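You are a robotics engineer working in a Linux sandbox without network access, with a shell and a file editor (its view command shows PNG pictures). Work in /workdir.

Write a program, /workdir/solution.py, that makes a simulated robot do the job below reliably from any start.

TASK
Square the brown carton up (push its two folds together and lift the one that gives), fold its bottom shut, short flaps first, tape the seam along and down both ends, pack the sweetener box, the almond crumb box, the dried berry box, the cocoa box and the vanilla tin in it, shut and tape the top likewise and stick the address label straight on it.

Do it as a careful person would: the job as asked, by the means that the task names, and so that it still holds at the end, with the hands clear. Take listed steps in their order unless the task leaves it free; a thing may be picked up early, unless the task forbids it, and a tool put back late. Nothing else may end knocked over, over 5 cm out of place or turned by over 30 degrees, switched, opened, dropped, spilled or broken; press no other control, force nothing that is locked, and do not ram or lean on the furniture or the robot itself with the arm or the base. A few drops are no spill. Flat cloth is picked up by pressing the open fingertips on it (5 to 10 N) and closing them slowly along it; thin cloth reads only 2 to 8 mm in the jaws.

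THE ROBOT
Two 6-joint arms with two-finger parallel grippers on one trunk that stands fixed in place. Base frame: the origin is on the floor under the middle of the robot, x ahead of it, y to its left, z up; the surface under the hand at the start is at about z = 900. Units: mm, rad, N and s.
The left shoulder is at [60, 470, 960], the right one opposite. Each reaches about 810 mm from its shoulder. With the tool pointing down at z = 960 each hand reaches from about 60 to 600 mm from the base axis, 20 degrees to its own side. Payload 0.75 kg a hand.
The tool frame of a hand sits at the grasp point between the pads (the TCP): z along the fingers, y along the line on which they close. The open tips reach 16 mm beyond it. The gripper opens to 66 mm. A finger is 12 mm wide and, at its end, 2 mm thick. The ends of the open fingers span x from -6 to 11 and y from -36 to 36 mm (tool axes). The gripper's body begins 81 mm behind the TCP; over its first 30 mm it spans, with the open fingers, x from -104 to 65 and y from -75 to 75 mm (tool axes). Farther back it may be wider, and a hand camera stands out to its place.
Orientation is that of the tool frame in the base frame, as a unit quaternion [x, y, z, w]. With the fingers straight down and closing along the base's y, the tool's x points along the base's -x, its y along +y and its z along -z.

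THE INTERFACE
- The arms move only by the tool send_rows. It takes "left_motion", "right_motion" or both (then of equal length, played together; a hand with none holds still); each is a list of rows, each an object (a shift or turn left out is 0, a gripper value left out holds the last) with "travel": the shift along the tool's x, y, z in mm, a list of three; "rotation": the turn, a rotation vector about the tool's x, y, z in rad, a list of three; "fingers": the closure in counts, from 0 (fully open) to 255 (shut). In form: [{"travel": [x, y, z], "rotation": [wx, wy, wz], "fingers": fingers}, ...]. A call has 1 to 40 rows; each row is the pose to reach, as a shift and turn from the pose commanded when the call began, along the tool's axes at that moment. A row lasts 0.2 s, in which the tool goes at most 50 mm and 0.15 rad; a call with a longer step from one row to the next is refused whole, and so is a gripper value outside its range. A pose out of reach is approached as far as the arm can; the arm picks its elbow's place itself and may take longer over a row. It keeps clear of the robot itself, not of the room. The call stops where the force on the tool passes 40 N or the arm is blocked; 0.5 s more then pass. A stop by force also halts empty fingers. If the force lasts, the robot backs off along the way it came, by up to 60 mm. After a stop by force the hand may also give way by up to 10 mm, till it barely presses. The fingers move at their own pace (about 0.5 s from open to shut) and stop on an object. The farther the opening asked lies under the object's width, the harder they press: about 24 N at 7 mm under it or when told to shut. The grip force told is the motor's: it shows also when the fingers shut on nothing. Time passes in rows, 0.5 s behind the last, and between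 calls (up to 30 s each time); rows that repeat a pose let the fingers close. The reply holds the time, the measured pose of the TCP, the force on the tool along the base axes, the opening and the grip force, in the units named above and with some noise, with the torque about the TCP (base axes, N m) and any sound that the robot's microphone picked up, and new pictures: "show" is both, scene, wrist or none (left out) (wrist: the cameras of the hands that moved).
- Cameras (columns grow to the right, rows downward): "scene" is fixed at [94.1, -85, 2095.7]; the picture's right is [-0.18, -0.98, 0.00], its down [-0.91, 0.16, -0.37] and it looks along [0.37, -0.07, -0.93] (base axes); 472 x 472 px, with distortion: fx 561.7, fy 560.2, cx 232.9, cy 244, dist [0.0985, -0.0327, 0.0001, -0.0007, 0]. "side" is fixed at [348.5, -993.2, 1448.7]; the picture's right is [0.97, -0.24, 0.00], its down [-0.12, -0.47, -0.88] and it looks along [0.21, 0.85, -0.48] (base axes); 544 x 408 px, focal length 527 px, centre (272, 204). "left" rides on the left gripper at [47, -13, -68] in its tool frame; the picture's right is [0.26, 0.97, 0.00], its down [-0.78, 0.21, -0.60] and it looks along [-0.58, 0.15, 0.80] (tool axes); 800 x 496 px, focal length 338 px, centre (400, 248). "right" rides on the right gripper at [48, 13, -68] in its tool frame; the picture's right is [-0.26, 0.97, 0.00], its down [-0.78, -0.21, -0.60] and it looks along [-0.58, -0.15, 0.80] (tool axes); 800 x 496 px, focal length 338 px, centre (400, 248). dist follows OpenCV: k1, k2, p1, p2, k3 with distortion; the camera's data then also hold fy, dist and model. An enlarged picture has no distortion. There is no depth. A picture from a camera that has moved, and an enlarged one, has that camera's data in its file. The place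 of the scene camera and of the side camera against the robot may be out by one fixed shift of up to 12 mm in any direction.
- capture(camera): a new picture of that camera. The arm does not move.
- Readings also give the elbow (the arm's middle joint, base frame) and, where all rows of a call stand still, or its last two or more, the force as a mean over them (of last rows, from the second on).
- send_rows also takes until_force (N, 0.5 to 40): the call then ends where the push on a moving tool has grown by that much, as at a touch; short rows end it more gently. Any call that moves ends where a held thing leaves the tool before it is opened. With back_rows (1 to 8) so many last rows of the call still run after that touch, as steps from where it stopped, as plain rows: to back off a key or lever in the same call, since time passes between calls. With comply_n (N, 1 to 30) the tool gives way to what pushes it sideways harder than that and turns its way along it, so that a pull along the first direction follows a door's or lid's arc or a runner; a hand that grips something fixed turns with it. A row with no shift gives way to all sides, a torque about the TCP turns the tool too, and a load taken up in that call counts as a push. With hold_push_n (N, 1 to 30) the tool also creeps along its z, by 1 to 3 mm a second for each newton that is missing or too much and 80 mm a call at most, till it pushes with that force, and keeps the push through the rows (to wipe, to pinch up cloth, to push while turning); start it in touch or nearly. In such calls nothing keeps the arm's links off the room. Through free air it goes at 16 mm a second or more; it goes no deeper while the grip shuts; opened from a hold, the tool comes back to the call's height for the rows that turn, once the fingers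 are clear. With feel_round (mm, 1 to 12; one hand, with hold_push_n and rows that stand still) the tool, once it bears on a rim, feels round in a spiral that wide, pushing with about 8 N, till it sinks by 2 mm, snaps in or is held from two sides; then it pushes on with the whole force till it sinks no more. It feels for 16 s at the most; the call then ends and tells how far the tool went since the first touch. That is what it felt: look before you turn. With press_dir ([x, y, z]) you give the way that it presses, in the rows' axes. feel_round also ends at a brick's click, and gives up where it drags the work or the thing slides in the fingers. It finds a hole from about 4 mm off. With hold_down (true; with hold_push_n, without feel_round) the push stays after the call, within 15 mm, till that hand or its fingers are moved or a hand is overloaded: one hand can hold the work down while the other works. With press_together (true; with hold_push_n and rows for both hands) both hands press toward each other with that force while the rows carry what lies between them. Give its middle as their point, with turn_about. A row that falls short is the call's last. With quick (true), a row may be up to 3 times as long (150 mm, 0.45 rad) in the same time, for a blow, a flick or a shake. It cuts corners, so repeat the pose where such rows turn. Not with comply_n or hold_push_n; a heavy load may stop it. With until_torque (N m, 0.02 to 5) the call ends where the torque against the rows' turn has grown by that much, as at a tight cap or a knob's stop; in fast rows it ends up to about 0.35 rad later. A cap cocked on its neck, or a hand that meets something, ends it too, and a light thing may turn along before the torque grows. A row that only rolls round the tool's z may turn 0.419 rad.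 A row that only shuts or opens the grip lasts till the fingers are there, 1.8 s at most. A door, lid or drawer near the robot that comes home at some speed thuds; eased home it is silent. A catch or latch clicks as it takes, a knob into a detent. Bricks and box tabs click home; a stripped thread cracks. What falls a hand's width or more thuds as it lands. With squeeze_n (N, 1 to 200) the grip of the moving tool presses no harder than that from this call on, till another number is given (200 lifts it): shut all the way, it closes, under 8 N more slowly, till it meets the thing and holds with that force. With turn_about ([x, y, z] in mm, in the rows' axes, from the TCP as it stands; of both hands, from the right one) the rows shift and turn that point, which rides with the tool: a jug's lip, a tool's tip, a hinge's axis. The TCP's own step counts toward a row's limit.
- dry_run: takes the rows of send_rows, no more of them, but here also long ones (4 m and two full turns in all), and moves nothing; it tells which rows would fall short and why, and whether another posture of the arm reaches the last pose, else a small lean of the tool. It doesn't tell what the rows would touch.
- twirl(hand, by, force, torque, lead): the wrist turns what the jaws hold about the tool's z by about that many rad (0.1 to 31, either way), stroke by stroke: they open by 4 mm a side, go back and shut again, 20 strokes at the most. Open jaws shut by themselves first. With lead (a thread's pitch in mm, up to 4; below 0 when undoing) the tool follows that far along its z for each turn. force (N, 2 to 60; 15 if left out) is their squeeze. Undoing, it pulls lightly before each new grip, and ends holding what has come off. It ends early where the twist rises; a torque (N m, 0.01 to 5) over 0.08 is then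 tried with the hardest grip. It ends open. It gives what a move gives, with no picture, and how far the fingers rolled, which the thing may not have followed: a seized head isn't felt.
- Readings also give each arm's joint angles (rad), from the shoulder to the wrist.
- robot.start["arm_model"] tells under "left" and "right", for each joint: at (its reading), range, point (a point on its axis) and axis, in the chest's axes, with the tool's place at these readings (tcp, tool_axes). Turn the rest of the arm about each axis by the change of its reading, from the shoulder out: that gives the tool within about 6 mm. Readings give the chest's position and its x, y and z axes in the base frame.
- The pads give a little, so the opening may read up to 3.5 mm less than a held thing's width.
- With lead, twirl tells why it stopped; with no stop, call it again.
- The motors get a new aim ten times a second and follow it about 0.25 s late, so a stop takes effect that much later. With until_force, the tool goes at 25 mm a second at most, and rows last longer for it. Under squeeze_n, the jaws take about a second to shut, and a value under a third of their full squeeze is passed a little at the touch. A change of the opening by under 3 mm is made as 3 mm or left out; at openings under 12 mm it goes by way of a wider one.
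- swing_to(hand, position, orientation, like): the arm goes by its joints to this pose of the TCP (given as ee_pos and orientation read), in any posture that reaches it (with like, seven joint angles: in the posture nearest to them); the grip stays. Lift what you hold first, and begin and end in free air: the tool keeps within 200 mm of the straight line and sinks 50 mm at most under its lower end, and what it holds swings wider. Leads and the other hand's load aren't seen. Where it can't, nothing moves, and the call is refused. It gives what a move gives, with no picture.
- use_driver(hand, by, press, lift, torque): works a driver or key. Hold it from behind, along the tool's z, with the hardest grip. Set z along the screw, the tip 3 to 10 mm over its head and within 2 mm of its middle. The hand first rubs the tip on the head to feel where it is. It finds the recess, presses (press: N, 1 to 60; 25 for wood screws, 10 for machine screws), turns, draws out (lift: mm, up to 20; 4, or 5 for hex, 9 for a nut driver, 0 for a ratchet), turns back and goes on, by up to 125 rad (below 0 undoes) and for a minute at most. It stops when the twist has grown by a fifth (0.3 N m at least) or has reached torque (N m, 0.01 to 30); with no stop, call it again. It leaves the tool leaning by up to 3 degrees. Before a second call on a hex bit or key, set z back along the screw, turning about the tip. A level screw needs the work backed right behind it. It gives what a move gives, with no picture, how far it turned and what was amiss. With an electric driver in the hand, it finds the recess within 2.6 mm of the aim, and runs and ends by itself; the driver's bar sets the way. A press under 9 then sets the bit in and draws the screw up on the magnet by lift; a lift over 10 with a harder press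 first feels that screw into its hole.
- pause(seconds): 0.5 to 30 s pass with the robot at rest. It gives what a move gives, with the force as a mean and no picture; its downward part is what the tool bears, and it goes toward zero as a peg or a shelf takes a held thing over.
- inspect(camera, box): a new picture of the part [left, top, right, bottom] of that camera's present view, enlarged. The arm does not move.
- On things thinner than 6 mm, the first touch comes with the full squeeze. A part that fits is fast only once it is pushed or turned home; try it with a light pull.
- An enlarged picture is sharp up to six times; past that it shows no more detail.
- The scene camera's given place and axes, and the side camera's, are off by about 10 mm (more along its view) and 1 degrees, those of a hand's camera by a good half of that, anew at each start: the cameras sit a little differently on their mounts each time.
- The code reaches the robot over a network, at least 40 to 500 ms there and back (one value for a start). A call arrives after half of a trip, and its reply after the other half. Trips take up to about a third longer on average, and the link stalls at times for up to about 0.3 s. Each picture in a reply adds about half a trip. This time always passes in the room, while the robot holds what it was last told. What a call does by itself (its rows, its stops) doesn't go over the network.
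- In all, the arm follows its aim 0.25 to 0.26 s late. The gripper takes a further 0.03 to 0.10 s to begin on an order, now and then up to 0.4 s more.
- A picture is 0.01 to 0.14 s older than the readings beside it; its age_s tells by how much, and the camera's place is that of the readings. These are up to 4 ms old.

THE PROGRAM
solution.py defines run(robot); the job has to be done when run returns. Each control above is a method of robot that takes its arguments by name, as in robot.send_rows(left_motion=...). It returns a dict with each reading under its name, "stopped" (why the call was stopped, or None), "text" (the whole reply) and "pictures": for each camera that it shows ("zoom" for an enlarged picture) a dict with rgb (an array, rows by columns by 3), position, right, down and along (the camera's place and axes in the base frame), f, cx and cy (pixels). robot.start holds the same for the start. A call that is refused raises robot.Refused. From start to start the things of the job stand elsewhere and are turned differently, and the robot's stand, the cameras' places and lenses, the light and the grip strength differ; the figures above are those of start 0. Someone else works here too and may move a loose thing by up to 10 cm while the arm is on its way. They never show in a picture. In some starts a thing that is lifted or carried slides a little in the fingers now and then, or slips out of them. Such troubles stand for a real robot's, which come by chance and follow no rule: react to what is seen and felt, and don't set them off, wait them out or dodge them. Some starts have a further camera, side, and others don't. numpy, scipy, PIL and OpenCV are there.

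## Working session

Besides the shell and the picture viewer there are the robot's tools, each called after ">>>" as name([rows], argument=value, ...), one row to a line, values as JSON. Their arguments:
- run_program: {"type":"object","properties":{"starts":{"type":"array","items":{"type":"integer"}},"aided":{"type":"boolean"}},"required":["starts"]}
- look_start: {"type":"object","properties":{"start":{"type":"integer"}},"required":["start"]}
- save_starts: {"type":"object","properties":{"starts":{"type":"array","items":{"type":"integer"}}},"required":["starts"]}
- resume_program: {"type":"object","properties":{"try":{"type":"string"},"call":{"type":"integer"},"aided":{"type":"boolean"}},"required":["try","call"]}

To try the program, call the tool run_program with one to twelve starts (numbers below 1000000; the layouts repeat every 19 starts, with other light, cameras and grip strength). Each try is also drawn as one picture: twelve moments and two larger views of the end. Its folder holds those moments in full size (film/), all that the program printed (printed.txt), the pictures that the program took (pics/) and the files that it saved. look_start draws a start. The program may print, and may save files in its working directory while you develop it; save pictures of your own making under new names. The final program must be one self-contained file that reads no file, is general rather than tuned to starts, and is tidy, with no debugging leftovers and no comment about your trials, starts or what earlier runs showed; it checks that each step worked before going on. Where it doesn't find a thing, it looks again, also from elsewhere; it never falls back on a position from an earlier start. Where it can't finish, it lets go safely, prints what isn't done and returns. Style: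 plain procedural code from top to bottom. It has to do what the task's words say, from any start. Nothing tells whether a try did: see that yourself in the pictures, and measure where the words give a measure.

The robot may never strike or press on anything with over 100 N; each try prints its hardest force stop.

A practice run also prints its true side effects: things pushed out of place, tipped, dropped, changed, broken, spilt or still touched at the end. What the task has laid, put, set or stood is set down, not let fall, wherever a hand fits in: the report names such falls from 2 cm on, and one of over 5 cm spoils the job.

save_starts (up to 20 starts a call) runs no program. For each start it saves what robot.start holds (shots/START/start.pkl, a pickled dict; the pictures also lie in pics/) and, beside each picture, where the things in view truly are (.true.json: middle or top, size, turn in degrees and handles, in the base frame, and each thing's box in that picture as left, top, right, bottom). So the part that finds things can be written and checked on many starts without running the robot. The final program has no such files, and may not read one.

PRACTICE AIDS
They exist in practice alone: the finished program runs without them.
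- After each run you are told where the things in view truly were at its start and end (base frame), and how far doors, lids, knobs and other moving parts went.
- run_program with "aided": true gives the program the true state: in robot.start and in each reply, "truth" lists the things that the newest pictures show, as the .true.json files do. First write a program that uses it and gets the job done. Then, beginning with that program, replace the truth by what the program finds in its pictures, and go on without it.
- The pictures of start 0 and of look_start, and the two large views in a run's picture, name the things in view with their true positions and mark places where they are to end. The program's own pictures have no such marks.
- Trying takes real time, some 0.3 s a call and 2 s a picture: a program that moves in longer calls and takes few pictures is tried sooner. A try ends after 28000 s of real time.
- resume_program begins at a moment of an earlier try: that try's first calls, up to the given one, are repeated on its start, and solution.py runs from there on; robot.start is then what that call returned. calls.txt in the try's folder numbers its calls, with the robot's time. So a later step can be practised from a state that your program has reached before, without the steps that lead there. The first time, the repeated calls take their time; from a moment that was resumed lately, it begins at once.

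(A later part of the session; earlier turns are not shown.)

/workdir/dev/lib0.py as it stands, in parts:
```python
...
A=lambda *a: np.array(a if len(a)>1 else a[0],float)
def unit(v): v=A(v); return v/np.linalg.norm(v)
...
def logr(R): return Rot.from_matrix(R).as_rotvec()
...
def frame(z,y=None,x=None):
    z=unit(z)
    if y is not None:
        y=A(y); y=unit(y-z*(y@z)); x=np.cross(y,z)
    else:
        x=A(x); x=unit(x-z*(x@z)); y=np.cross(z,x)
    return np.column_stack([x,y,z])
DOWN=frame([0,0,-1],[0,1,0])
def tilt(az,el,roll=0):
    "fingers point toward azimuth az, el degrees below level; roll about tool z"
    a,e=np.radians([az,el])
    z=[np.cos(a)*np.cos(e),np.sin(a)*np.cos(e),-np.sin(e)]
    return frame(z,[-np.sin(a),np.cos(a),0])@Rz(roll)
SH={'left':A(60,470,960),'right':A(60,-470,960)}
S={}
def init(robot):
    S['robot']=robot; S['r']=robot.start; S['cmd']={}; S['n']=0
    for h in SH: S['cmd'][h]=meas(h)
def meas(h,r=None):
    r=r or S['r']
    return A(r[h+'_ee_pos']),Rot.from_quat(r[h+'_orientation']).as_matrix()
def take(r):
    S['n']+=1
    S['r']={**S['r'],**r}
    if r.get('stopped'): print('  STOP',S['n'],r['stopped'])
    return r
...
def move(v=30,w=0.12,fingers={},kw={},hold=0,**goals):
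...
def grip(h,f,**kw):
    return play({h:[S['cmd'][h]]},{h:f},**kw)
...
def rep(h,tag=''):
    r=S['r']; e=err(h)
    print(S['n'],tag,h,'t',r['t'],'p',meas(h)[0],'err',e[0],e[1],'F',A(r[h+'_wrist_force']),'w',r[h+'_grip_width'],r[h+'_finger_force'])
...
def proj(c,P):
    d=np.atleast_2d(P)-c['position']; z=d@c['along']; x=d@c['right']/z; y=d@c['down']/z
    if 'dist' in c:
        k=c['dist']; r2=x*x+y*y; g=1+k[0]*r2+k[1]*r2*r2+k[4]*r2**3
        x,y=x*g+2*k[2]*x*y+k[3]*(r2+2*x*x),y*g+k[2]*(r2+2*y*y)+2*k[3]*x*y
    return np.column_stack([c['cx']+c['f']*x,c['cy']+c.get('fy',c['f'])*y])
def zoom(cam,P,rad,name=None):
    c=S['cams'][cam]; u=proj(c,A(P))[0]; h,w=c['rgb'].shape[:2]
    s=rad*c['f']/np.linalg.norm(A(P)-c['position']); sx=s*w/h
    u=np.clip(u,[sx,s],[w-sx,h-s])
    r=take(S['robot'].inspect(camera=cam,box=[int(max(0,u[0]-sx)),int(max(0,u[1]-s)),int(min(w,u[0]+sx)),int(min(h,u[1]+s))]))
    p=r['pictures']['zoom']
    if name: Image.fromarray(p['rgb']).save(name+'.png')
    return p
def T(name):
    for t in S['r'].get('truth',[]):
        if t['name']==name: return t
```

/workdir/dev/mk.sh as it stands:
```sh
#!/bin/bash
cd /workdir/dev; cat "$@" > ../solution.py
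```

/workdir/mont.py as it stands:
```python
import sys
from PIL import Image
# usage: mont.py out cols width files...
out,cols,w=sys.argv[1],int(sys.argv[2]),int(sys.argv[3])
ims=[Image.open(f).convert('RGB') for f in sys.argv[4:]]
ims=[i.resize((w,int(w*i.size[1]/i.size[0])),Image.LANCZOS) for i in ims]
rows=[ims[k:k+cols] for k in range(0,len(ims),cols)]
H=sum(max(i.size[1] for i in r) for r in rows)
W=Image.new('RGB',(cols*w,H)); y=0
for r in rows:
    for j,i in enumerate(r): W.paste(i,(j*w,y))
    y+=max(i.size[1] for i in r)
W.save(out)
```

>>> run_program(starts=[0], aided=true)

```text
start 0: the program ran to its end; ended at 13 s after 10 calls; force stops 0; side effects: none; picture: runs/004_start0/film.png
truly, at the start (base frame, mm): brown carton middle [514.0, -238.0, 902.0], turned -83.0 degrees; sweetener box middle [610.0, 70.0, 932.0], turned -90.0 degrees; brown carton inside top [473.0, -243.0, 976.0], turned -83.0 degrees; almond crumb box middle [610.0, -10.0, 932.0], turned -90.0 degrees; dried berry box middle [435.0, 125.0, 931.0], turned -90.0 degrees; cocoa box middle [435.0, 215.0, 931.0], turned -90.0 degrees; vanilla tin middle [450.0, 30.0, 934.0], turned -90.0 degrees; address label middle [571.0, 200.0, 989.0], turned -90.0 degrees; brown carton left bottom flap middle [430.0, -216.0, 908.0], turned to 0.0 degrees (shut 90.0, open 0.0); brown carton front bottom flap middle [430.0, -248.0, 902.0], turned to 0.0 degrees (shut 90.0, open 0.0); brown carton left wall middle [511.0, -206.0, 908.0], turned to 2.0 degrees (shut 90.0, open 0.0); brown carton back bottom flap middle [447.0, -392.0, 911.0], turned to 0.0 degrees (shut 90.0, open 0.0); brown carton left top flap middle [591.0, -197.0, 908.0], turned to 0.0 degrees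 (shut 90.0, open 0.0); brown carton right bottom flap middle [455.0, -424.0, 904.0], turned to -0.0 degrees (shut 90.0, open 0.0); brown carton front top flap middle [599.0, -228.0, 902.0], turned to 0.0 degrees (shut 90.0, open 0.0); brown carton back wall middle [531.0, -382.0, 911.0], turned to 178.0 degrees (shut 90.0, open 0.0)
truly, at the end (base frame, mm): sweetener box middle [610.0, 70.0, 932.0], turned -90.0 degrees; brown carton inside top [473.0, -243.0, 976.0], turned -83.0 degrees; almond crumb box middle [610.0, -10.0, 932.0], turned -90.0 degrees; dried berry box middle [435.0, 125.0, 931.0], turned -90.0 degrees; cocoa box middle [435.0, 215.0, 931.0], turned -90.0 degrees; vanilla tin middle [450.0, 30.0, 934.0], turned -90.0 degrees; address label middle [571.0, 200.0, 989.0], turned -90.0 degrees; red tape gun middle [518.0, -576.0, 929.0], turned -4.0 degrees; brown carton right bottom flap middle [455.0, -424.0, 904.0], turned to -0.0 degrees (shut 90.0, open 0.0); brown carton right wall middle [535.0, -415.0, 904.0], turned to 2.0 degrees (shut 90.0, open 0.0); brown carton back bottom flap middle [447.0, -392.0, 911.0], turned to 0.0 degrees (shut 90.0, open 0.0); brown carton back wall middle [531.0, -382.0, 911.0], turned to 178.0 degrees (shut 90.0, open 0.0); brown carton right top flap middle [616.0, -405.0, 904.0], turned to -0.0 degrees (shut 90.0, open 0.0); side plate middle [760.0, -760.0, 910.0], turned -90.0 degrees; brown carton back top flap middle [616.0, -372.0, 911.0], turned to 0.0 degrees (shut 90.0, open 0.0); leaflet middle [795.0, -435.0, 1033.0], turned -90.0 degrees
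truly, parts that move: brown carton left bottom flap turns from 90 (shut) to 0 (open) degrees: 0 at the start, 0 to 0 on the way, 0 at the end; brown carton front bottom flap turns from 90 (shut) to 0 (open) degrees: 0 at the start, 0 to 0 on the way, 0 at the end; brown carton left wall turns from 90 (shut) to 0 (open) degrees: 2 at the start, 2 to 2 on the way, 2 at the end; brown carton back bottom flap turns from 90 (shut) to 0 (open) degrees: 0 at the start, 0 to 0 on the way, 0 at the end; brown carton left top flap turns from 90 (shut) to 0 (open) degrees: 0 at the start, 0 to 0 on the way, 0 at the end; brown carton right bottom flap turns from 90 (shut) to 0 (open) degrees: -0 at the start, -0 to -0 on the way, -0 at the end; brown carton front top flap turns from 90 (shut) to 0 (open) degrees: 0 at the start, 0 to 0 on the way, 0 at the end; brown carton back wall turns from 90 (shut) to 0 (open) degrees: 178 at the start, 178 to 178 on the way, 178 at the end
right hand would fall short: row 2 (row 2: joint 5 at its end (1 is at the shoulder); short by 768.0 mm and 0.0 rad; no clear posture reaches the last pose from here)
1  right t 3.8 p [ 448.6 -572.7 1095.7] err [-1.4  0.3 -4.3] [ 1.   0.5 -0.1] F [-7.1  3.1 -5. ] w 66.0 0.0
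t: 3.8
left_ee_pos: [273.8, 629.9, 1118.1]
left_orientation: [0.0, 1.0, -0.005, -0.008]
left_wrist_force: [0.5, -0.2, 0.0]
left_wrist_torque: [0.03, -0.07, -0.01]
left_grip_width: 66.0
left_finger_force: 0.1
left_joint angles: [-0.642, -0.276, 0.0, 1.67, 0.0, 1.768, -0.642]
left_elbow: [40.0, 455.1, 1265.1]
right_ee_pos: [448.6, -572.7, 1095.7]
right_orientation: [0.001, 1.0, 0.009, -0.004]
right_wrist_force: [-7.1, 3.1, -5.0]
right_wrist_torque: [-0.08, -0.08, -0.11]
right_grip_width: 66.0
right_finger_force: 0.0
right_joint angles: [-0.265, 0.166, 0.0, 1.239, 0.014, 1.749, -0.262]
right_elbow: [165.1, -498.1, 1246.0]
right joints allow a turn about the tool's z of: [3.316, -2.793]
chest position: [0.0, -0.1, 959.9]
chest axes: [[1.0, 0.0, 0.0], [0.0, 1.0, 0.0], [0.0, 0.0, 1.0]]
['brown carton', 'sweetener box', 'brown carton inside', 'almond crumb box', 'dried berry box', 'cocoa box', 'vanilla tin', 'address label', 'red tape gun', 'brown carton right bottom flap', 'brown carton back bottom flap', 'brown carton right wall', 'brown carton back wall', 'brown carton right top flap', 'brown carton back top flap', 'brown carton front bottom flap']
2  right t 5.4 p [ 449.  -572.8 1095.9] err [-1.   0.2 -4.1] [ 1.   0.5 -0.1] F [-8.3  2.9 -4.8] w 66.0 0.2
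[{'name': 'red tape gun', 'centre': [518.0, -576.0, 929.0], 'size': [307.0, 125.0, 58.0], 'yaw': -4.0, 'tilt': 0, 'foot_top_z': [900.0, 958.0], 'handles': [[423.0, -588.0, 929.0]]}]
4  right t 7.7 p [ 576.7 -597.3 1044.6] err [-23.3   2.7   4.6] [1.  0.5 0.1] F [-5.2  0.3 -0.5] w 66.0 0.1
6  right t 9.8 p [ 538.8 -456.3 1006.7] err [-21.2   3.7  -3.3] [1.  1.3 0.4] F [12.8  0.5  3.2] w 66.0 0.1
8  right t 12.4 p [ 476.6 -653.9 1006.2] err [-23.4   6.1  -3.8] [ 1.8  0.9 -0. ] F [-3.2  1.7 -1.5] w 66.0 0.2
36.595216512680054
```

```bash
cd /workdir/runs/004_start0; python3 ../../mont.py ../../pics/a.png 2 800 g0.png g1.png g2.png g3.png
```

```text
(no output)
```

View /workdir/pics/a.png

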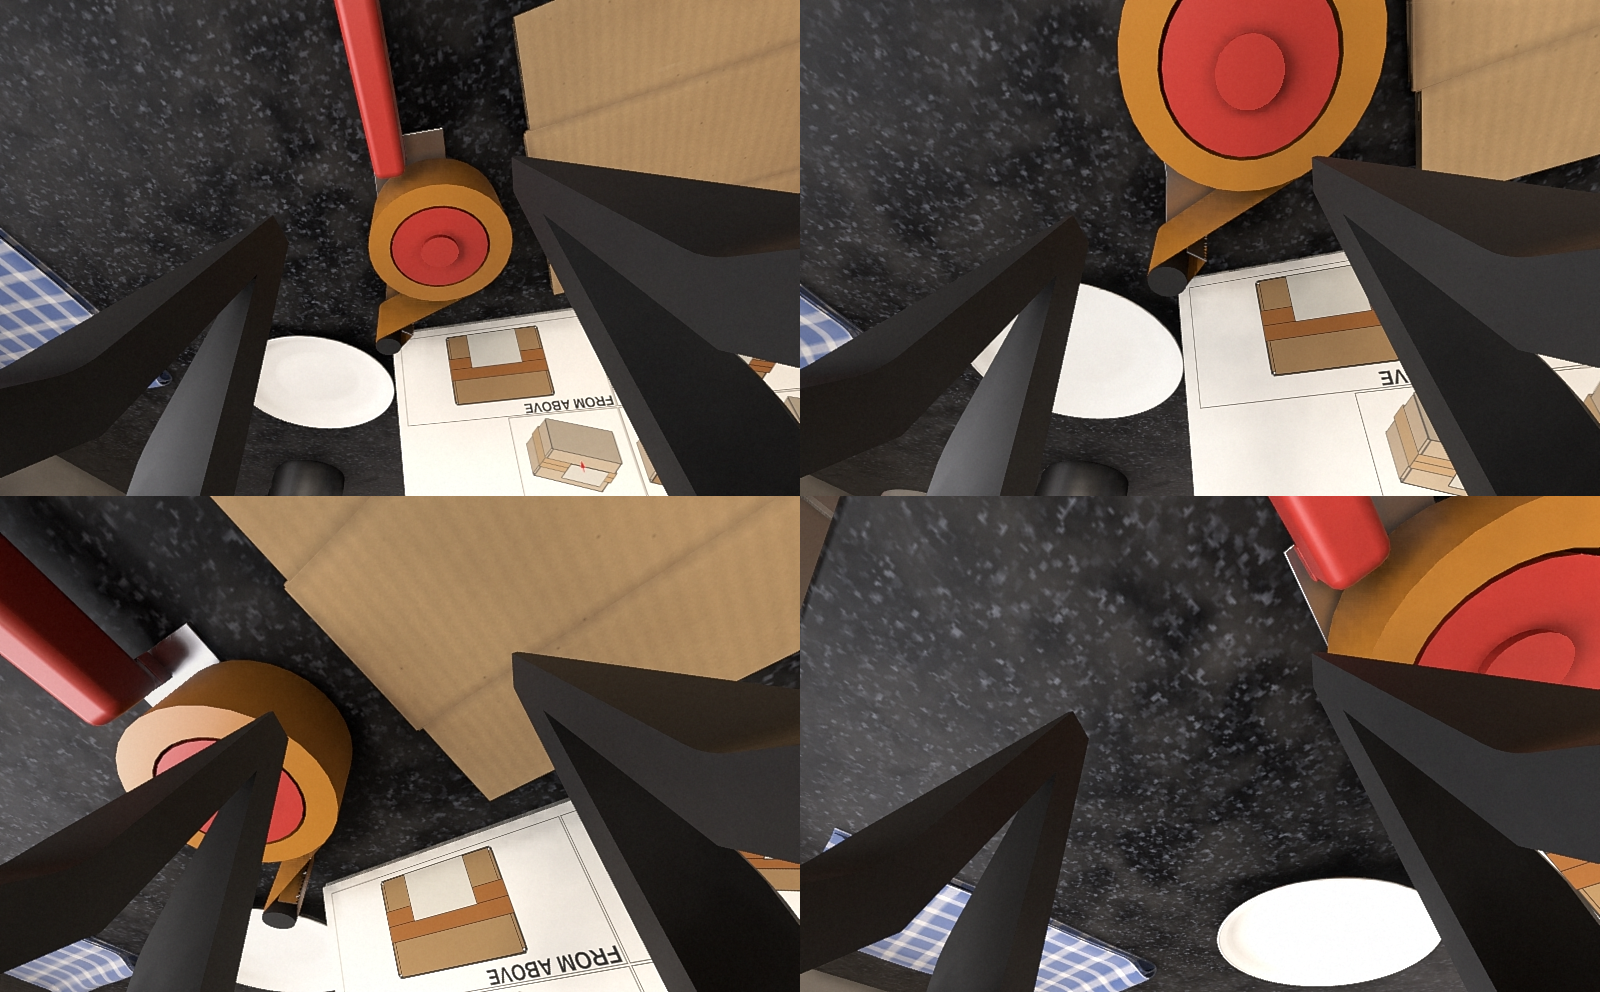

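View /workdir/runs/004_start0/film.png

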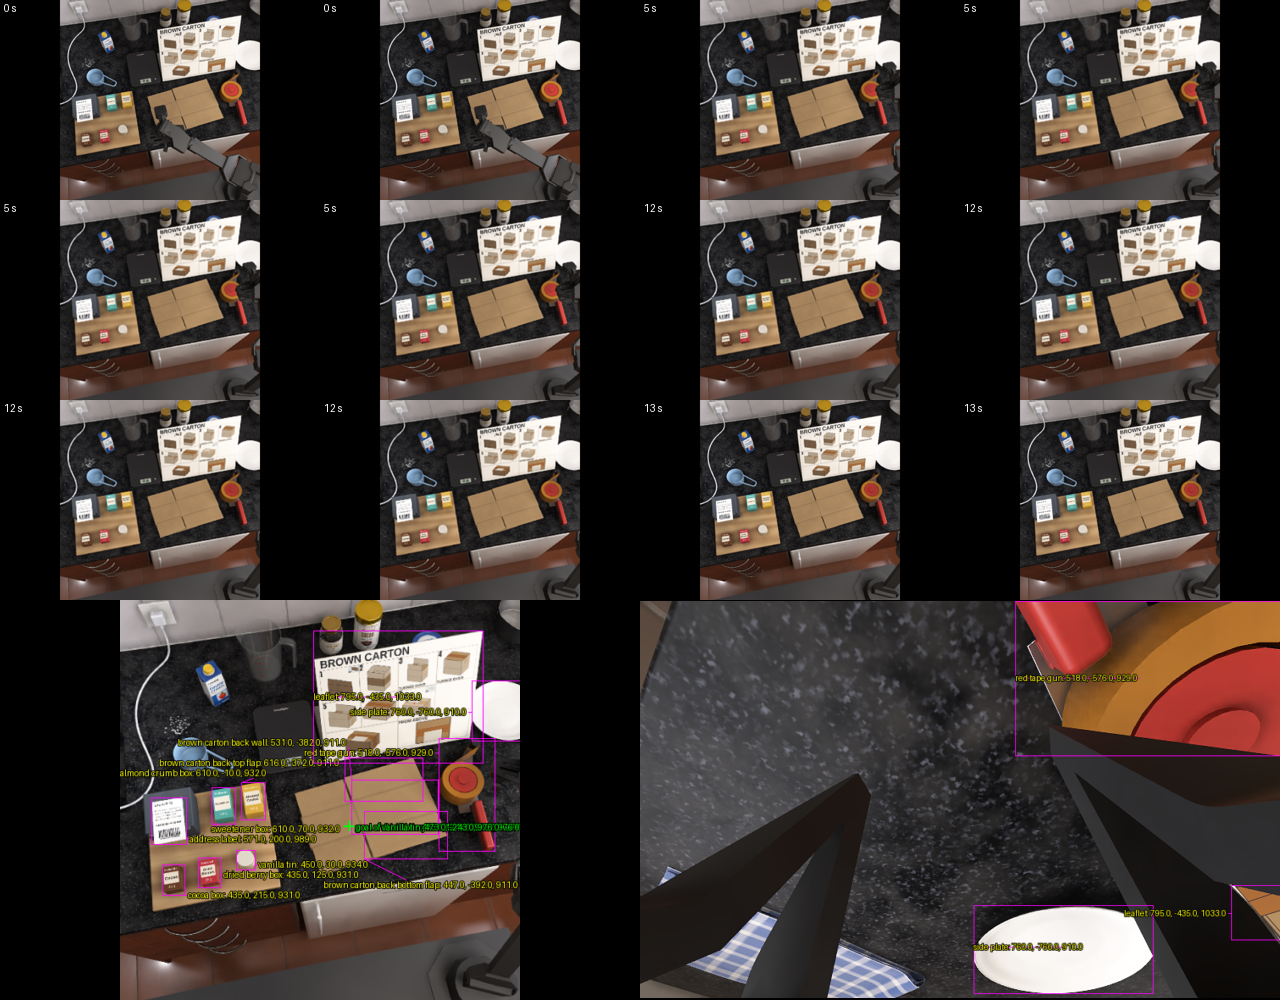

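```bash
cd /workdir/dev && cat >> lib0.py <<'E'
L1,L2,L3,OFF=305.94,300.0,200.0,0.1974
QLO=A(-3.054,-1.815,0.035,-3.054,-1.8326,-3.054); QHI=A(3.054,1.2217,3.1067,3.054,2.199,3.054)
SGN={'left':-1,'right':1}
def Ry_(a): c,s=np.cos(a),np.sin(a); return np.array([[c,0,s],[0,1,0],[-s,0,c]])
def Rz_(a): c,s=np.cos(a),np.sin(a); return np.array([[c,-s,0],[s,c,0],[0,0,1]])
def fk(h,q):
    s=SGN[h]; B=Rz_(s*q[0]); F=B@Ry_(q[1]+q[2])
    R=F@Rz_(s*q[3])@Ry_(q[4])@Rz_(s*q[5])
    e=SH[h]+B@Ry_(q[1]+OFF)[:,2]*L1; w=e+F[:,2]*L2
    return w+R[:,2]*L3,R,e,w
def iks(h,p,R):
    s=SGN[h]; d=A(p)-R[:,2]*L3-SH[h]; D=np.linalg.norm(d)
    if D>L1+L2-0.01 or D<60: return []
    az=np.arctan2(d[1],d[0]); th=np.arctan2(np.hypot(d[0],d[1]),d[2])
    a=np.arccos((L1*L1+D*D-L2*L2)/(2*L1*D)); b=np.arccos((L2*L2+D*D-L1*L1)/(2*L2*D))
    q1=th-a-OFF; q2=th+b-q1
    M=(Rz_(az)@Ry_(q1+q2)).T@R; out=[]
    for g in (1,-1):
        q4=g*np.arccos(np.clip(M[2,2],-1,1))
        out.append(A(s*az,q1,q2,s*np.arctan2(g*M[1,2],g*M[0,2]),q4,s*np.arctan2(g*M[2,1],-g*M[2,0])))
    return out
def ik(h,p,R,near=None):
    qs=[q for q in iks(h,p,R) if (q>QLO).all() and (q<QHI).all()]
    if not qs: return None
    near=A(0,0,0,0,1,0) if near is None else near
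    return min(qs,key=lambda q:np.abs(q-near)[3:].sum())
def wdist(h,p,R): return np.linalg.norm(A(p)-R[:,2]*L3-SH[h])
def joints(h): return np.delete(A(S['r'][h+'_joint angles']),2)
def sync(h): S['cmd'][h]=meas(h)
def swing(h,p,R,near=None):
    q=ik(h,p,R,near); assert q is not None,('no ik',h,p,wdist(h,p,R))
    r=take(S['robot'].swing_to(hand=h,position=[float(x) for x in p],orientation=[float(x) for x in Rot.from_matrix(R).as_quat()],like=[float(x) for x in np.insert(q,2,0)]))
    S['cmd'][h]=(A(p),R); return r
def settle(*hands,n=1):
    for _ in range(n):
        g={h:S['cmd'][h] for h in hands}
        for h in hands: sync(h)
        move(**g)
def tip(p,R,d=16): return (A(p)-R[:,2]*d,R)
def az(h,p): return np.degrees(np.arctan2(p[1]-SH[h][1],p[0]-SH[h][0]))
def cart(tag=''):
    o=[]
    for t in S['r'].get('truth',[]):
        n=t['name']
        if n=='brown carton': o.insert(0,f"C{t['centre']} y{t['yaw']} t{t['tilt']}")
        elif n.startswith('brown carton') and 'now' in t: o.append(''.join(w[0] for w in n.split()[2:]).replace('bb','Bb').replace('bt','Bt').replace('bw','Bw')+f"={t['now']:.0f}")
    print('   ',tag,' '.join(o[:1]+sorted(o[1:])))
E
python3 - <<'E'
exec(open('/workdir/dev/lib0.py').read())
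d=pickle.load(open('/workdir/shots/0/start.pkl','rb'))
for h in SH:
    q=np.delete(A(d['arm_model'][h]['at']),2); p,R,e,w=fk(h,q)
    print(p,d[h+'_ee_pos'],e,d[h+'_elbow'],np.degrees(logr(R.T@meas(h,d)[1])),ik(h,p,R)-q)
E
cat > e2.py <<'E'
def run(robot):
    init(robot); S['cams']=robot.start['pictures']
    zoom('scene',[610,-520,930],40,'gun_tip'); zoom('scene',[470,-526,930],170,'gun')
    RL=tilt(-55,50); RR=tilt(90,60)
    yl,yr=-90,-445
    move(left=tip([440,yl+25,1050],RL),right=[(A(400,-400,1100),DOWN),tip([475,yr-12,1000],RR)],v=40,fingers={'left':255,'right':255})
    rep('left');rep('right')
    settle('left','right');rep('left');rep('right')
    move(left=tip([460,yl+12,915],RL),right=tip([475,yr-12,915],RR),v=20); rep('left');rep('right')
    zoom('side',[475,-445,915],60,'a0'); zoom('side',[475,-90,915],60,'a1')
    for h in SH:
        p,R=S['cmd'][h]
        move(**{h:(p-A(0,0,25),R)},v=2,kw=dict(until_force=6)); rep(h,'touch'); print(S['r']['text'][:200])
        sync(h); p,R=S['cmd'][h]
        move(**{h:(p+A(0,0,10),R)}); rep(h,'up')
    cart()
E
./mk.sh lib0.py e2.py
```

```text
[ 274.1  630.1 1118. ] [273.9, 629.9, 1118.2] [  40.7  455.6 1265. ] [40.0, 455.1, 1265.1] [-0.1 -0.  -0. ] [-0.  0. -0. -0.  0. -0.]
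[ 312.5 -165.8 1123.4] [312.2, -166.2, 1123.6] [ 129.7 -386.1 1245.8] [128.9, -386.0, 1245.9] [ 0.1 -0.   0.1] [ 0.  0.  0.  0. -0.  0.]
```

>>> run_program(starts=[16], aided=true)

```text
start 16: the program ran to its end; ended at 24 s after 11 calls; force stops 0; side effects: none; picture: runs/005_start16/film.png
truly, at the start (base frame, mm): brown carton middle [475.0, -195.0, 902.0], turned -90.0 degrees; sweetener box middle [560.0, 120.0, 932.0], turned -90.0 degrees; brown carton inside top [432.0, -195.0, 976.0], turned -90.0 degrees; almond crumb box middle [560.0, 40.0, 932.0], turned -90.0 degrees; dried berry box middle [385.0, 175.0, 931.0], turned -90.0 degrees; cocoa box middle [385.0, 265.0, 931.0], turned -90.0 degrees; vanilla tin middle [400.0, 80.0, 934.0], turned -90.0 degrees; address label middle [521.0, 250.0, 989.0], turned -90.0 degrees; brown carton left bottom flap middle [393.0, -162.0, 908.0], turned to 0.0 degrees (shut 90.0, open 0.0); brown carton front bottom flap middle [389.0, -195.0, 902.0], turned to 0.0 degrees (shut 90.0, open 0.0); brown carton left wall middle [475.0, -162.0, 908.0], turned to 2.0 degrees (shut 90.0, open 0.0); brown carton back bottom flap middle [389.0, -340.0, 911.0], turned to 0.0 degrees (shut 90.0, open 0.0); brown carton left top flap middle [556.0, -162.0, 908.0], turned to 0.0 degrees (shut 90.0, open 0.0); brown carton right bottom flap middle [393.0, -373.0, 904.0], turned to -0.0 degrees (shut 90.0, open 0.0); brown carton front top flap middle [560.0, -195.0, 902.0], turned to 0.0 degrees (shut 90.0, open 0.0); brown carton back wall middle [475.0, -340.0, 911.0], turned to 178.0 degrees (shut 90.0, open 0.0)
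truly, at the end (base frame, mm): sweetener box middle [560.0, 120.0, 932.0], turned -90.0 degrees; brown carton inside top [432.0, -195.0, 976.0], turned -90.0 degrees; almond crumb box middle [560.0, 40.0, 932.0], turned -90.0 degrees; dried berry box middle [385.0, 175.0, 931.0], turned -90.0 degrees; cocoa box middle [385.0, 265.0, 931.0], turned -90.0 degrees; vanilla tin middle [400.0, 80.0, 934.0], turned -90.0 degrees; address label middle [521.0, 250.0, 989.0], turned -90.0 degrees; brown carton left wall middle [475.0, -162.0, 908.0], turned to 2.0 degrees (shut 90.0, open 0.0); red tape gun middle [470.0, -558.0, 929.0], turned -1.0 degrees; brown carton right wall middle [474.0, -373.0, 904.0], turned to 2.0 degrees (shut 90.0, open 0.0); brown carton left bottom flap middle [393.0, -162.0, 908.0], turned to 0.0 degrees (shut 90.0, open 0.0); brown carton right top flap middle [556.0, -373.0, 904.0], turned to -0.0 degrees (shut 90.0, open 0.0); brown carton back wall middle [474.0, -340.0, 911.0], turned to 178.0 degrees (shut 90.0, open 0.0); brown carton right bottom flap middle [393.0, -373.0, 904.0], turned to -0.0 degrees (shut 90.0, open 0.0); brown carton front bottom flap middle [389.0, -195.0, 902.0], turned to 0.0 degrees (shut 90.0, open 0.0); brown carton left top flap middle [556.0, -162.0, 908.0], turned to 0.0 degrees (shut 90.0, open 0.0)
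truly, parts that move: brown carton left bottom flap turns from 90 (shut) to 0 (open) degrees: 0 at the start, 0 to 0 on the way, 0 at the end; brown carton front bottom flap turns from 90 (shut) to 0 (open) degrees: 0 at the start, 0 to 0 on the way, 0 at the end; brown carton left wall turns from 90 (shut) to 0 (open) degrees: 2 at the start, 2 to 2 on the way, 2 at the end; brown carton back bottom flap turns from 90 (shut) to 0 (open) degrees: 0 at the start, 0 to 0 on the way, 0 at the end; brown carton left top flap turns from 90 (shut) to 0 (open) degrees: 0 at the start, 0 to 0 on the way, 0 at the end; brown carton right bottom flap turns from 90 (shut) to 0 (open) degrees: -0 at the start, -0 to -0 on the way, -0 at the end; brown carton front top flap turns from 90 (shut) to 0 (open) degrees: 0 at the start, 0 to 0 on the way, 0 at the end; brown carton back wall turns from 90 (shut) to 0 (open) degrees: 178 at the start, 178 to 178 on the way, 178 at the end
3  left t 9.0 p [ 433.8  -54.8 1047.5] err [ -0.3   1.8 -14.8] [1.9 0.4 0.2] F [-8.3 11.8 -4.6] w 0.0 23.1
3  right t 9.0 p [ 470.3 -461.9 1008.9] err [-4.7  3.1 -5. ] [ 0.9  0.8 -0.2] F [-9.2  2.8 -2.6] w 0.0 21.4
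4  left t 10.3 p [ 432.2  -58.9 1056.7] err [-1.9 -2.3 -5.6] [ 0.6  0.4 -0.3] F [-6.6  9.4 -4.4] w 0.0 23.0
4  right t 10.3 p [ 475.  -465.4 1013.5] err [ 0.  -0.4 -0.4] [ 0.3 -0.2  0. ] F [-9.8  2.  -2.8] w 0.0 21.4
5  left t 12.9 p [454.7 -74.7 935. ] err [ 0.6 -5.1  7.7] [-0.3 -0.3 -0.6] F [ 0.3 -2.7  3.7] w 0.0 23.0
5  right t 12.9 p [ 481.  -465.2  936.9] err [ 6.  -0.2  8. ] [ 0.4 -1.3  0.2] F [0.4 0.9 8.4] w 0.0 21.0
  STOP 8 stopped in row 13 (left hand): the force on the tool changed by as much as was asked; the commanded pose now lies on the row's line, as far along as the tool got
8 touch left t 18.5 p [456.  -75.1 914.8] err [ 1.9 -5.5 12.5] [-1.  -0.5 -0.4] F [ 0.3 -0.6  1.6] w 0.0 22.7
t: 18.5
left_ee_pos: [456.0, -75.1, 914.8]
left_orientation: [0.435, 0.829, -0.164, 0.31]
left_wrist_force: [0.3, -0.6, 1.6]
left_wrist_torque: [-0.2, -0.02, -0.06]
left_grip_width: 0.0
left_finger_fo
9 up left t 19.7 p [455.1 -73.4 915. ] err [-0.9  1.7 -9.8] [ 0.8  0.3 -0.1] F [-1.3  2.1 -2.8] w 0.0 22.6
  STOP 10 stopped in row 8 (right hand): the force on the tool changed by as much as was asked; the commanded pose now lies on the row's line, as far along as the tool got
10 touch right t 22.2 p [ 482.2 -464.   931.7] err [ 7.2  1.  27.8] [ 0.5 -1.9  0.3] F [-1.2  1.2 -0.5] w 0.0 21.2
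t: 22.2
left_ee_pos: [455.2, -74.4, 916.0]
left_orientation: [0.436, 0.831, -0.161, 0.306]
left_wrist_force: [3.1, -6.1, 1.3]
left_wrist_torque: [0.14, 0.11, 0.05]
left_grip_width: 0.0
left_finger_for
11 up right t 23.5 p [ 479.1 -463.5  934. ] err [-3.1  0.5 -7.7] [ 0.3  1.5 -0.3] F [-0.4  0.8 -5.4] w 0.0 21.1
     C[475.0, -195.0, 902.0] y-90.0 t0 Bw=178 fbf=0 lbf=0 lw=2 rbf=-0 rtf=-0 rw=2
```

```bash
cd /workdir/runs/005_start16; python3 ../../mont.py ../../pics/a.png 2 640 gun_tip.png gun.png a0.png a1.png
```

```text
(no output)
```

View /workdir/pics/a.png

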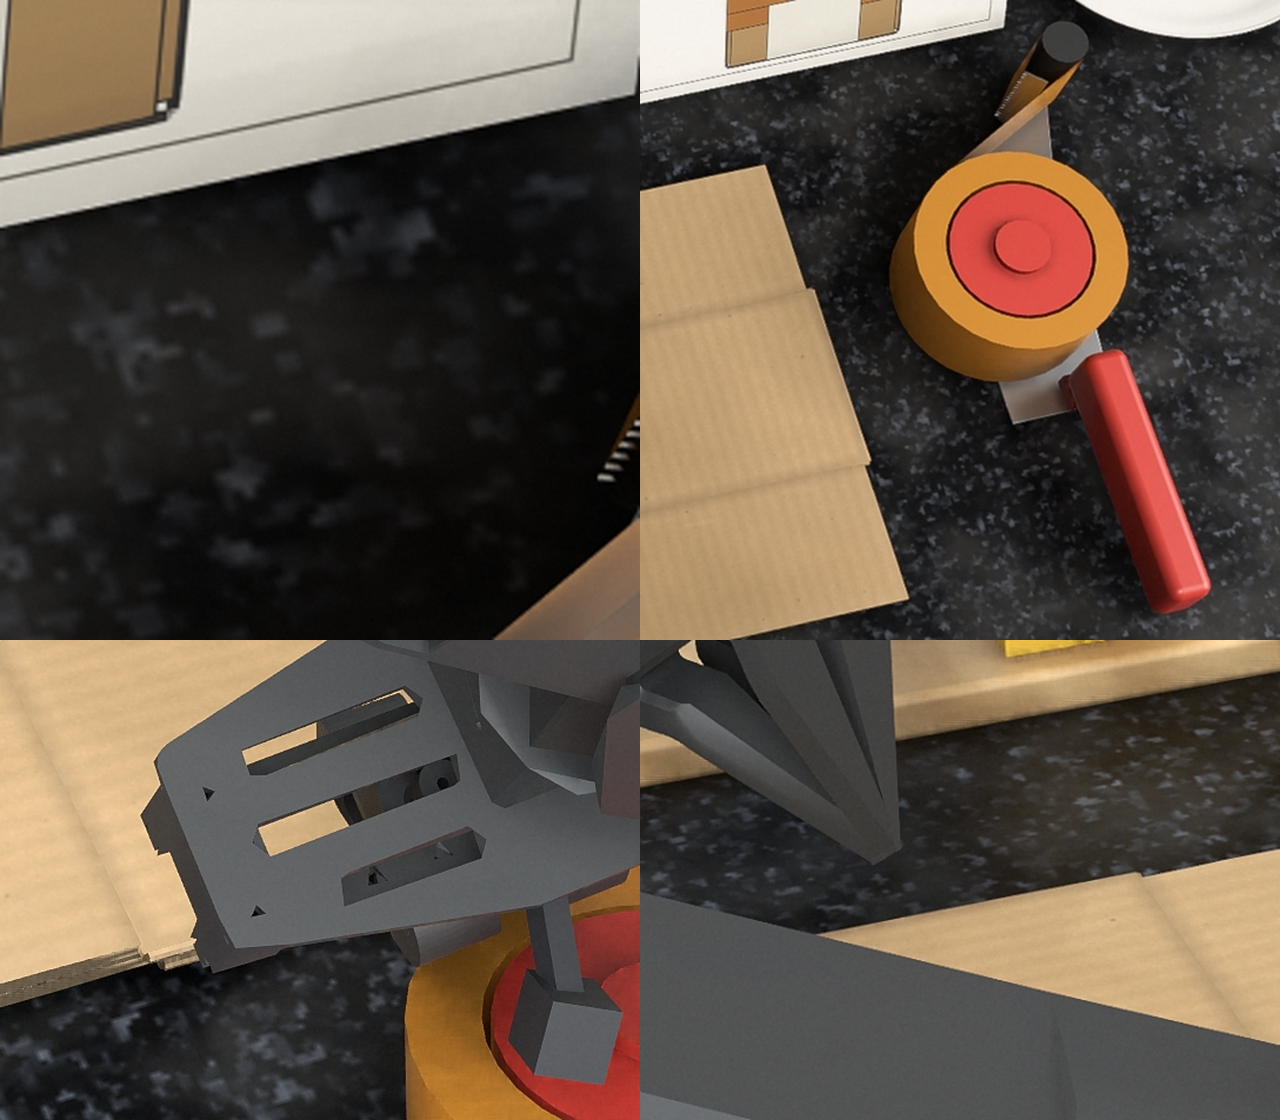

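```bash
cd /workdir/dev && cat > e3.py <<'E'
def run(robot):
    init(robot); S['cams']=robot.start['pictures']
    c=S['cams']['side']; P=A(400,-300,1100); v=unit(P-c['position'])
    sv={}
    z=-c['down']*-1; z=unit(z-v*(z@v))
    for name,R,f in [('x_open',frame(z,x=v),0),('x_shut',frame(z,x=v),255),('y_shut',frame(z,y=v),255)]:
        swing('right',P,R); grip('right',f); rep('right',name)
        p=zoom('side',P-z*55,120,name); sv[name]=(p,meas('right'))
    pickle.dump(sv,open('grip.pkl','wb'))
    RL=tilt(-55,50); RR=DOWN
    yl,yr=-90,-445
    swing('right',A(475,-460,1050),RR)
    move(left=tip([440,yl+25,1050],RL),right=tip([475,yr-12,1000],RR),v=40,fingers={'left':255,'right':255})
    move(left=tip([460,yl+12,920],RL),right=tip([475,yr-12,920],RR),v=20); rep('left');rep('right')
    for k in range(6):
        move(**{h:(S['cmd'][h][0]-A(0,0,4),None) for h in SH},v=2); rep('left');rep('right')
    cart()
    zoom('side',[475,-445,915],60,'a0'); zoom('scene',[618,-560,930],40,'gun_tip')
E
./mk.sh lib0.py e3.py
```

```text
(no output)
```

>>> run_program(starts=[16], aided=true)

```text
start 16: the program ran to its end; ended at 31 s after 20 calls; force stops 0; side effects: none; picture: runs/006_start16/film.png
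truly, at the start (base frame, mm): brown carton middle [475.0, -195.0, 902.0], turned -90.0 degrees; sweetener box middle [560.0, 120.0, 932.0], turned -90.0 degrees; brown carton inside top [432.0, -195.0, 976.0], turned -90.0 degrees; almond crumb box middle [560.0, 40.0, 932.0], turned -90.0 degrees; dried berry box middle [385.0, 175.0, 931.0], turned -90.0 degrees; cocoa box middle [385.0, 265.0, 931.0], turned -90.0 degrees; vanilla tin middle [400.0, 80.0, 934.0], turned -90.0 degrees; address label middle [521.0, 250.0, 989.0], turned -90.0 degrees; brown carton left bottom flap middle [393.0, -162.0, 908.0], turned to 0.0 degrees (shut 90.0, open 0.0); brown carton front bottom flap middle [389.0, -195.0, 902.0], turned to 0.0 degrees (shut 90.0, open 0.0); brown carton left wall middle [475.0, -162.0, 908.0], turned to 2.0 degrees (shut 90.0, open 0.0); brown carton back bottom flap middle [389.0, -340.0, 911.0], turned to 0.0 degrees (shut 90.0, open 0.0); brown carton left top flap middle [556.0, -162.0, 908.0], turned to 0.0 degrees (shut 90.0, open 0.0); brown carton right bottom flap middle [393.0, -373.0, 904.0], turned to -0.0 degrees (shut 90.0, open 0.0); brown carton front top flap middle [560.0, -195.0, 902.0], turned to 0.0 degrees (shut 90.0, open 0.0); brown carton back wall middle [475.0, -340.0, 911.0], turned to 178.0 degrees (shut 90.0, open 0.0)
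truly, at the end (base frame, mm): sweetener box middle [560.0, 120.0, 932.0], turned -90.0 degrees; brown carton inside top [432.0, -195.0, 976.0], turned -90.0 degrees; almond crumb box middle [560.0, 40.0, 932.0], turned -90.0 degrees; dried berry box middle [385.0, 175.0, 931.0], turned -90.0 degrees; cocoa box middle [385.0, 265.0, 931.0], turned -90.0 degrees; vanilla tin middle [400.0, 80.0, 934.0], turned -90.0 degrees; address label middle [521.0, 250.0, 989.0], turned -90.0 degrees; brown carton right wall middle [475.0, -373.0, 904.0], turned to 2.0 degrees (shut 90.0, open 0.0); red tape gun middle [470.0, -550.0, 929.0], turned 0.0 degrees; brown carton left wall middle [475.0, -162.0, 908.0], turned to 2.0 degrees (shut 90.0, open 0.0); brown carton left bottom flap middle [393.0, -162.0, 908.0], turned to 0.0 degrees (shut 90.0, open 0.0); brown carton right bottom flap middle [393.0, -373.0, 904.0], turned to -0.0 degrees (shut 90.0, open 0.0); brown carton back wall middle [475.0, -340.0, 911.0], turned to 178.0 degrees (shut 90.0, open 0.0); brown carton right top flap middle [556.0, -373.0, 904.0], turned to -0.0 degrees (shut 90.0, open 0.0); brown carton front bottom flap middle [389.0, -195.0, 902.0], turned to 0.0 degrees (shut 90.0, open 0.0); brown carton left top flap middle [556.0, -162.0, 908.0], turned to 0.0 degrees (shut 90.0, open 0.0)
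truly, parts that move: brown carton left bottom flap turns from 90 (shut) to 0 (open) degrees: 0 at the start, 0 to 0 on the way, 0 at the end; brown carton front bottom flap turns from 90 (shut) to 0 (open) degrees: 0 at the start, 0 to 0 on the way, 0 at the end; brown carton left wall turns from 90 (shut) to 0 (open) degrees: 2 at the start, 2 to 2 on the way, 2 at the end; brown carton back bottom flap turns from 90 (shut) to 0 (open) degrees: 0 at the start, 0 to 0 on the way, 0 at the end; brown carton left top flap turns from 90 (shut) to 0 (open) degrees: 0 at the start, 0 to 0 on the way, 0 at the end; brown carton right bottom flap turns from 90 (shut) to 0 (open) degrees: -0 at the start, -0 to -0 on the way, -0 at the end; brown carton front top flap turns from 90 (shut) to 0 (open) degrees: 0 at the start, 0 to 0 on the way, 0 at the end; brown carton back wall turns from 90 (shut) to 0 (open) degrees: 178 at the start, 178 to 178 on the way, 178 at the end
2 x_open right t 3.0 p [ 400.5 -297.2 1095.2] err [ 0.5  2.8 -4.8] [0.2 0.7 0.6] F [2.1 0.5 3.3] w 65.9 0.1
5 x_shut right t 6.6 p [ 400.2 -298.4 1094.8] err [ 0.2  1.6 -5.2] [-0.2  0.8  0.5] F [-0.8 -0.2  1.2] w 0.0 23.1
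8 y_shut right t 10.9 p [ 400.7 -298.5 1093.5] err [ 0.7  1.5 -6.5] [-0.5  0.8 -0. ] F [0.4 1.7 1.9] w 0.0 22.6
12  left t 20.7 p [451.4 -67.5 922.2] err [ -2.7   2.1 -10.1] [ 1.5 -0.1 -0. ] F [ 0.3 -0.8  3.2] w 0.0 22.6
12  right t 20.7 p [ 473.7 -458.6  932.5] err [-1.3 -1.6 -3.5] [-0.2  0.6 -0.1] F [ 0.9 -0.7  2.3] w 0.0 22.4
13  left t 22.2 p [451.5 -67.6 918.2] err [ -2.6   2.  -10.1] [ 1.4 -0.1 -0. ] F [ 0.9 -2.2  2.8] w 0.0 22.8
13  right t 22.2 p [ 474.  -458.6  928.7] err [-1.  -1.6 -3.3] [-0.2  0.6 -0.1] F [ 1.7 -1.5  3.4] w 0.0 22.6
14  left t 23.6 p [451.9 -67.7 915. ] err [-2.2  1.9 -9.3] [ 1.3 -0.1 -0.1] F [-0.2 -1.3  4.2] w 0.0 22.8
14  right t 23.6 p [ 473.8 -458.3  925.3] err [-1.2 -1.3 -2.7] [-0.2  0.6 -0.1] F [ 1.6 -1.1  3.6] w 0.0 22.6
15  left t 25.0 p [452.4 -68.2 914.9] err [-1.7  1.4 -5.4] [ 1.2 -0.2 -0.1] F [-0.2 -0.5  6. ] w 0.0 23.6
15  right t 25.0 p [ 473.7 -458.4  921. ] err [-1.3 -1.4 -3. ] [-0.2  0.6 -0.1] F [ 1.  -0.1  2.4] w 0.0 23.1
16  left t 26.4 p [452.7 -68.7 914.9] err [-1.4  0.9 -1.4] [ 0.8 -0.5 -0. ] F [ 0.8 -1.1  9.9] w 0.0 22.8
16  right t 26.4 p [ 473.5 -458.3  917.1] err [-1.5 -1.3 -2.9] [-0.1  0.6 -0.1] F [1.7 0.  2.7] w 0.0 22.9
17  left t 27.9 p [453.2 -69.2 914.7] err [-0.9  0.4  2.4] [ 0.6 -0.8 -0.1] F [-1.4 -0.2 12.6] w 0.0 22.6
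17  right t 27.9 p [ 473.7 -458.2  915.8] err [-1.3 -1.2 -0.2] [-0.2  0.5  0. ] F [0.4 0.2 8.1] w 0.0 22.0
18  left t 29.2 p [453.7 -69.8 914.6] err [-0.4 -0.2  6.3] [ 0.3 -0.9 -0.1] F [-3.4  3.5 12.7] w 0.0 22.4
18  right t 29.2 p [ 473.8 -458.3  915.6] err [-1.2 -1.3  3.6] [-0.2  0.3  0. ] F [-0.1 -1.2 15.3] w 0.0 22.6
     C[475.0, -195.0, 902.0] y-90.0 t0 Bw=178 fbf=0 lbf=0 lw=2 rbf=-0 rtf=-0 rw=2
```

```bash
cd /workdir/runs/006_start16; python3 - <<'E'
exec(open('/workdir/dev/lib0.py').read())
sv=pickle.load(open('grip.pkl','rb'))
for n,(c,(p,R)) in sv.items():
    im=cv2.resize(c['rgb'],None,fx=1.5,fy=1.5,interpolation=cv2.INTER_CUBIC)
    ax=1 if n[0]=='x' else 0
    for z in range(-140,41,20):
        for a in range(-120,121,20):
            u=proj(c,p+R[:,2]*z+R[:,ax]*a)[0]*1.5
            cv2.circle(im,(int(u[0]),int(u[1])),4 if (z==0 and a==0) else 2,(255,0,0) if a>=0 else (0,255,255),-1)
    Image.fromarray(im).save(n+'_g.png')
E
python3 ../../mont.py ../../pics/a.png 2 760 x_open_g.png x_shut_g.png y_shut_g.png gun_tip.png
```

```text
(no output)
```

View /workdir/pics/a.png

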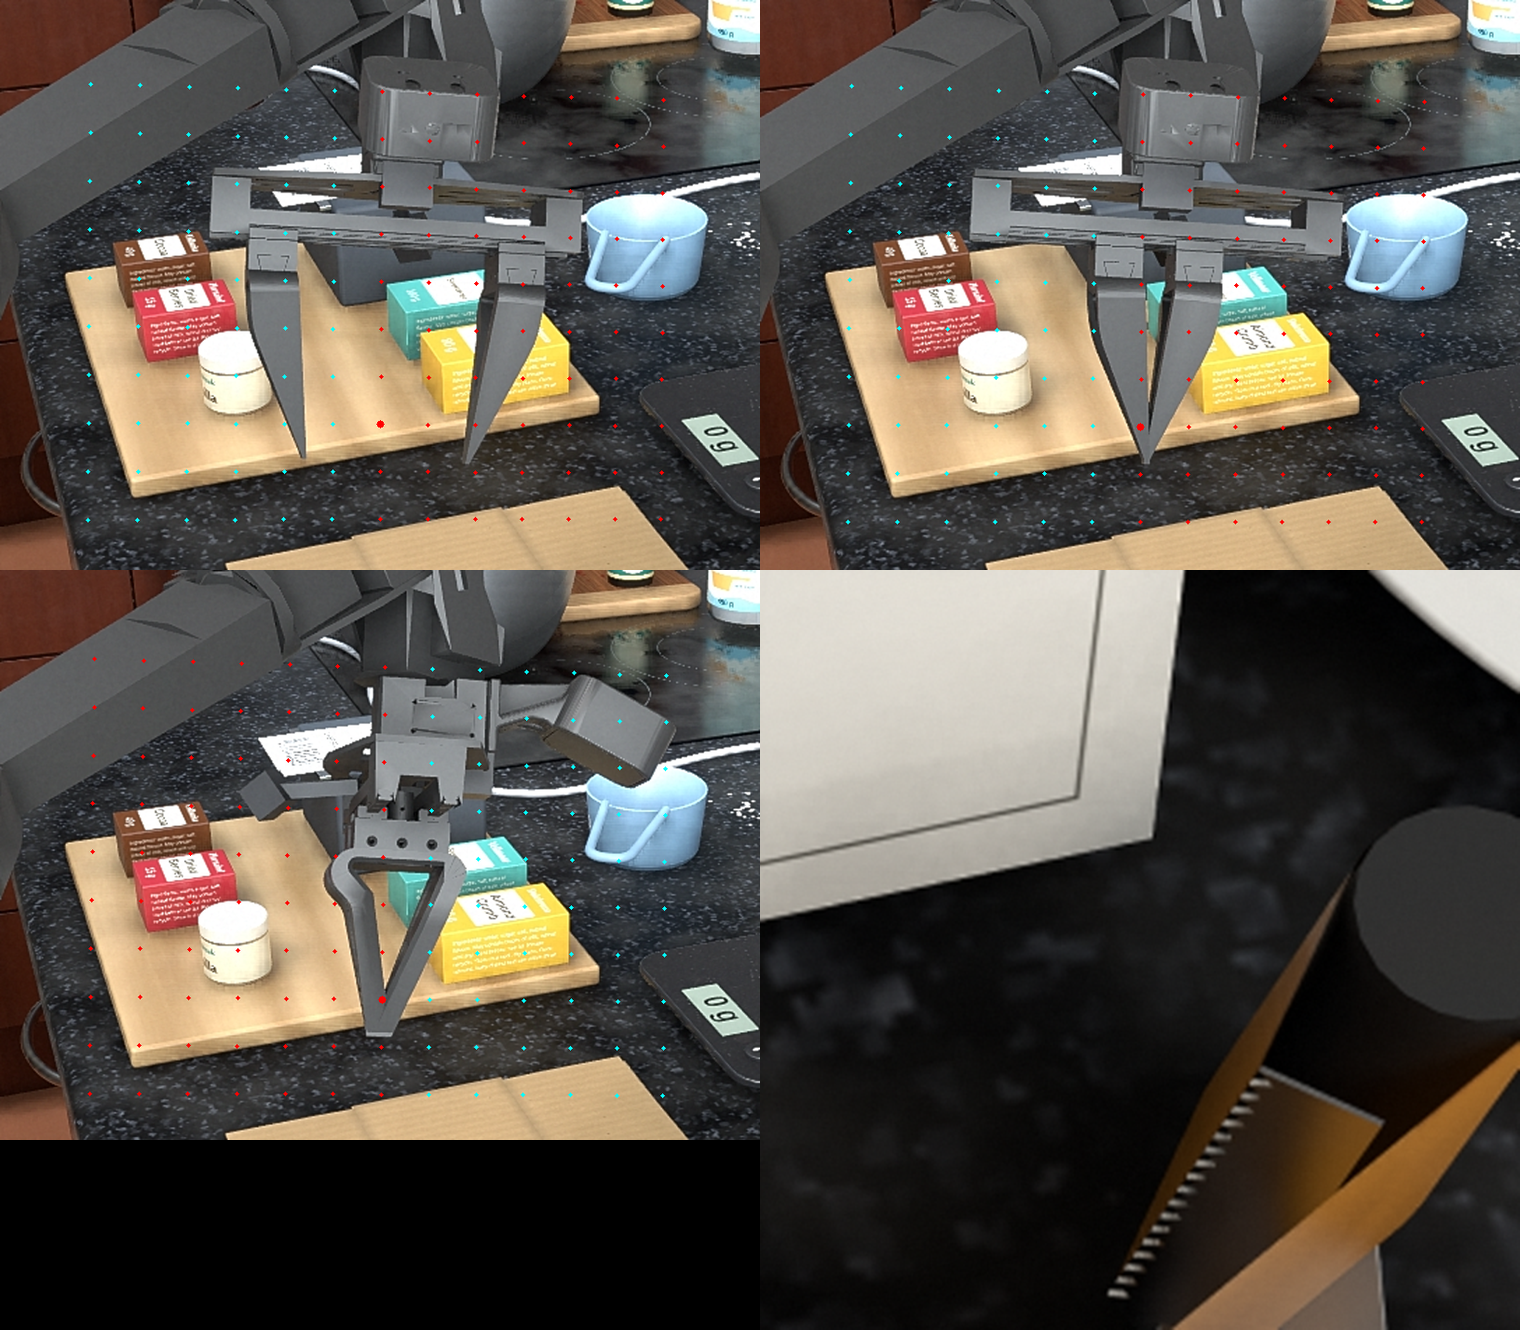

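```bash
cd /workdir/dev && cat > e4.py <<'E'
def run(robot):
    init(robot); S['cams']=CAMS
    pl,RL=meas('left'); pr,RR=meas('right')
    print(pl,pr)
    move(left=(pl+A(0,-10,2),RL),right=(pr+A(0,12,1),RR),v=3); rep('left');rep('right'); cart()
    move(right=(pr+A(0,16,1),RR),v=3); rep('left');rep('right'); cart()
    p0=S['cmd']['right'][0]
    for a in [5,10,15,20,30,45,60,75,90]:
        t=np.radians(a)
        move(right=(p0+A(0,145*(1-np.cos(t))+2,145*np.sin(t)-5),RR),v=5); rep('right',a); cart()
        if a in(10,45): zoom('scene',[475,-270,950],230,f'a{a}')
    zoom('scene',[475,-270,950],230,'a90')
E
cat > cams.py <<'E'
import pickle,sys,numpy as np
d=pickle.load(open(f'/workdir/shots/{sys.argv[1]}/start.pkl','rb'))
print('CAMS={')
for n in ['scene','side']:
    c=d['pictures'][n]
    print(repr(n),':{',','.join(f"{k!r}:"+(f"np.zeros({v.shape},np.uint8)" if k=='rgb' else f"np.array({v.tolist()})" if hasattr(v,'tolist') else repr(v)) for k,v in c.items()),'},')
print('}')
E
python3 cams.py 16 > c16.py; ./mk.sh lib0.py c16.py e4.py
```

```text
(no output)
```

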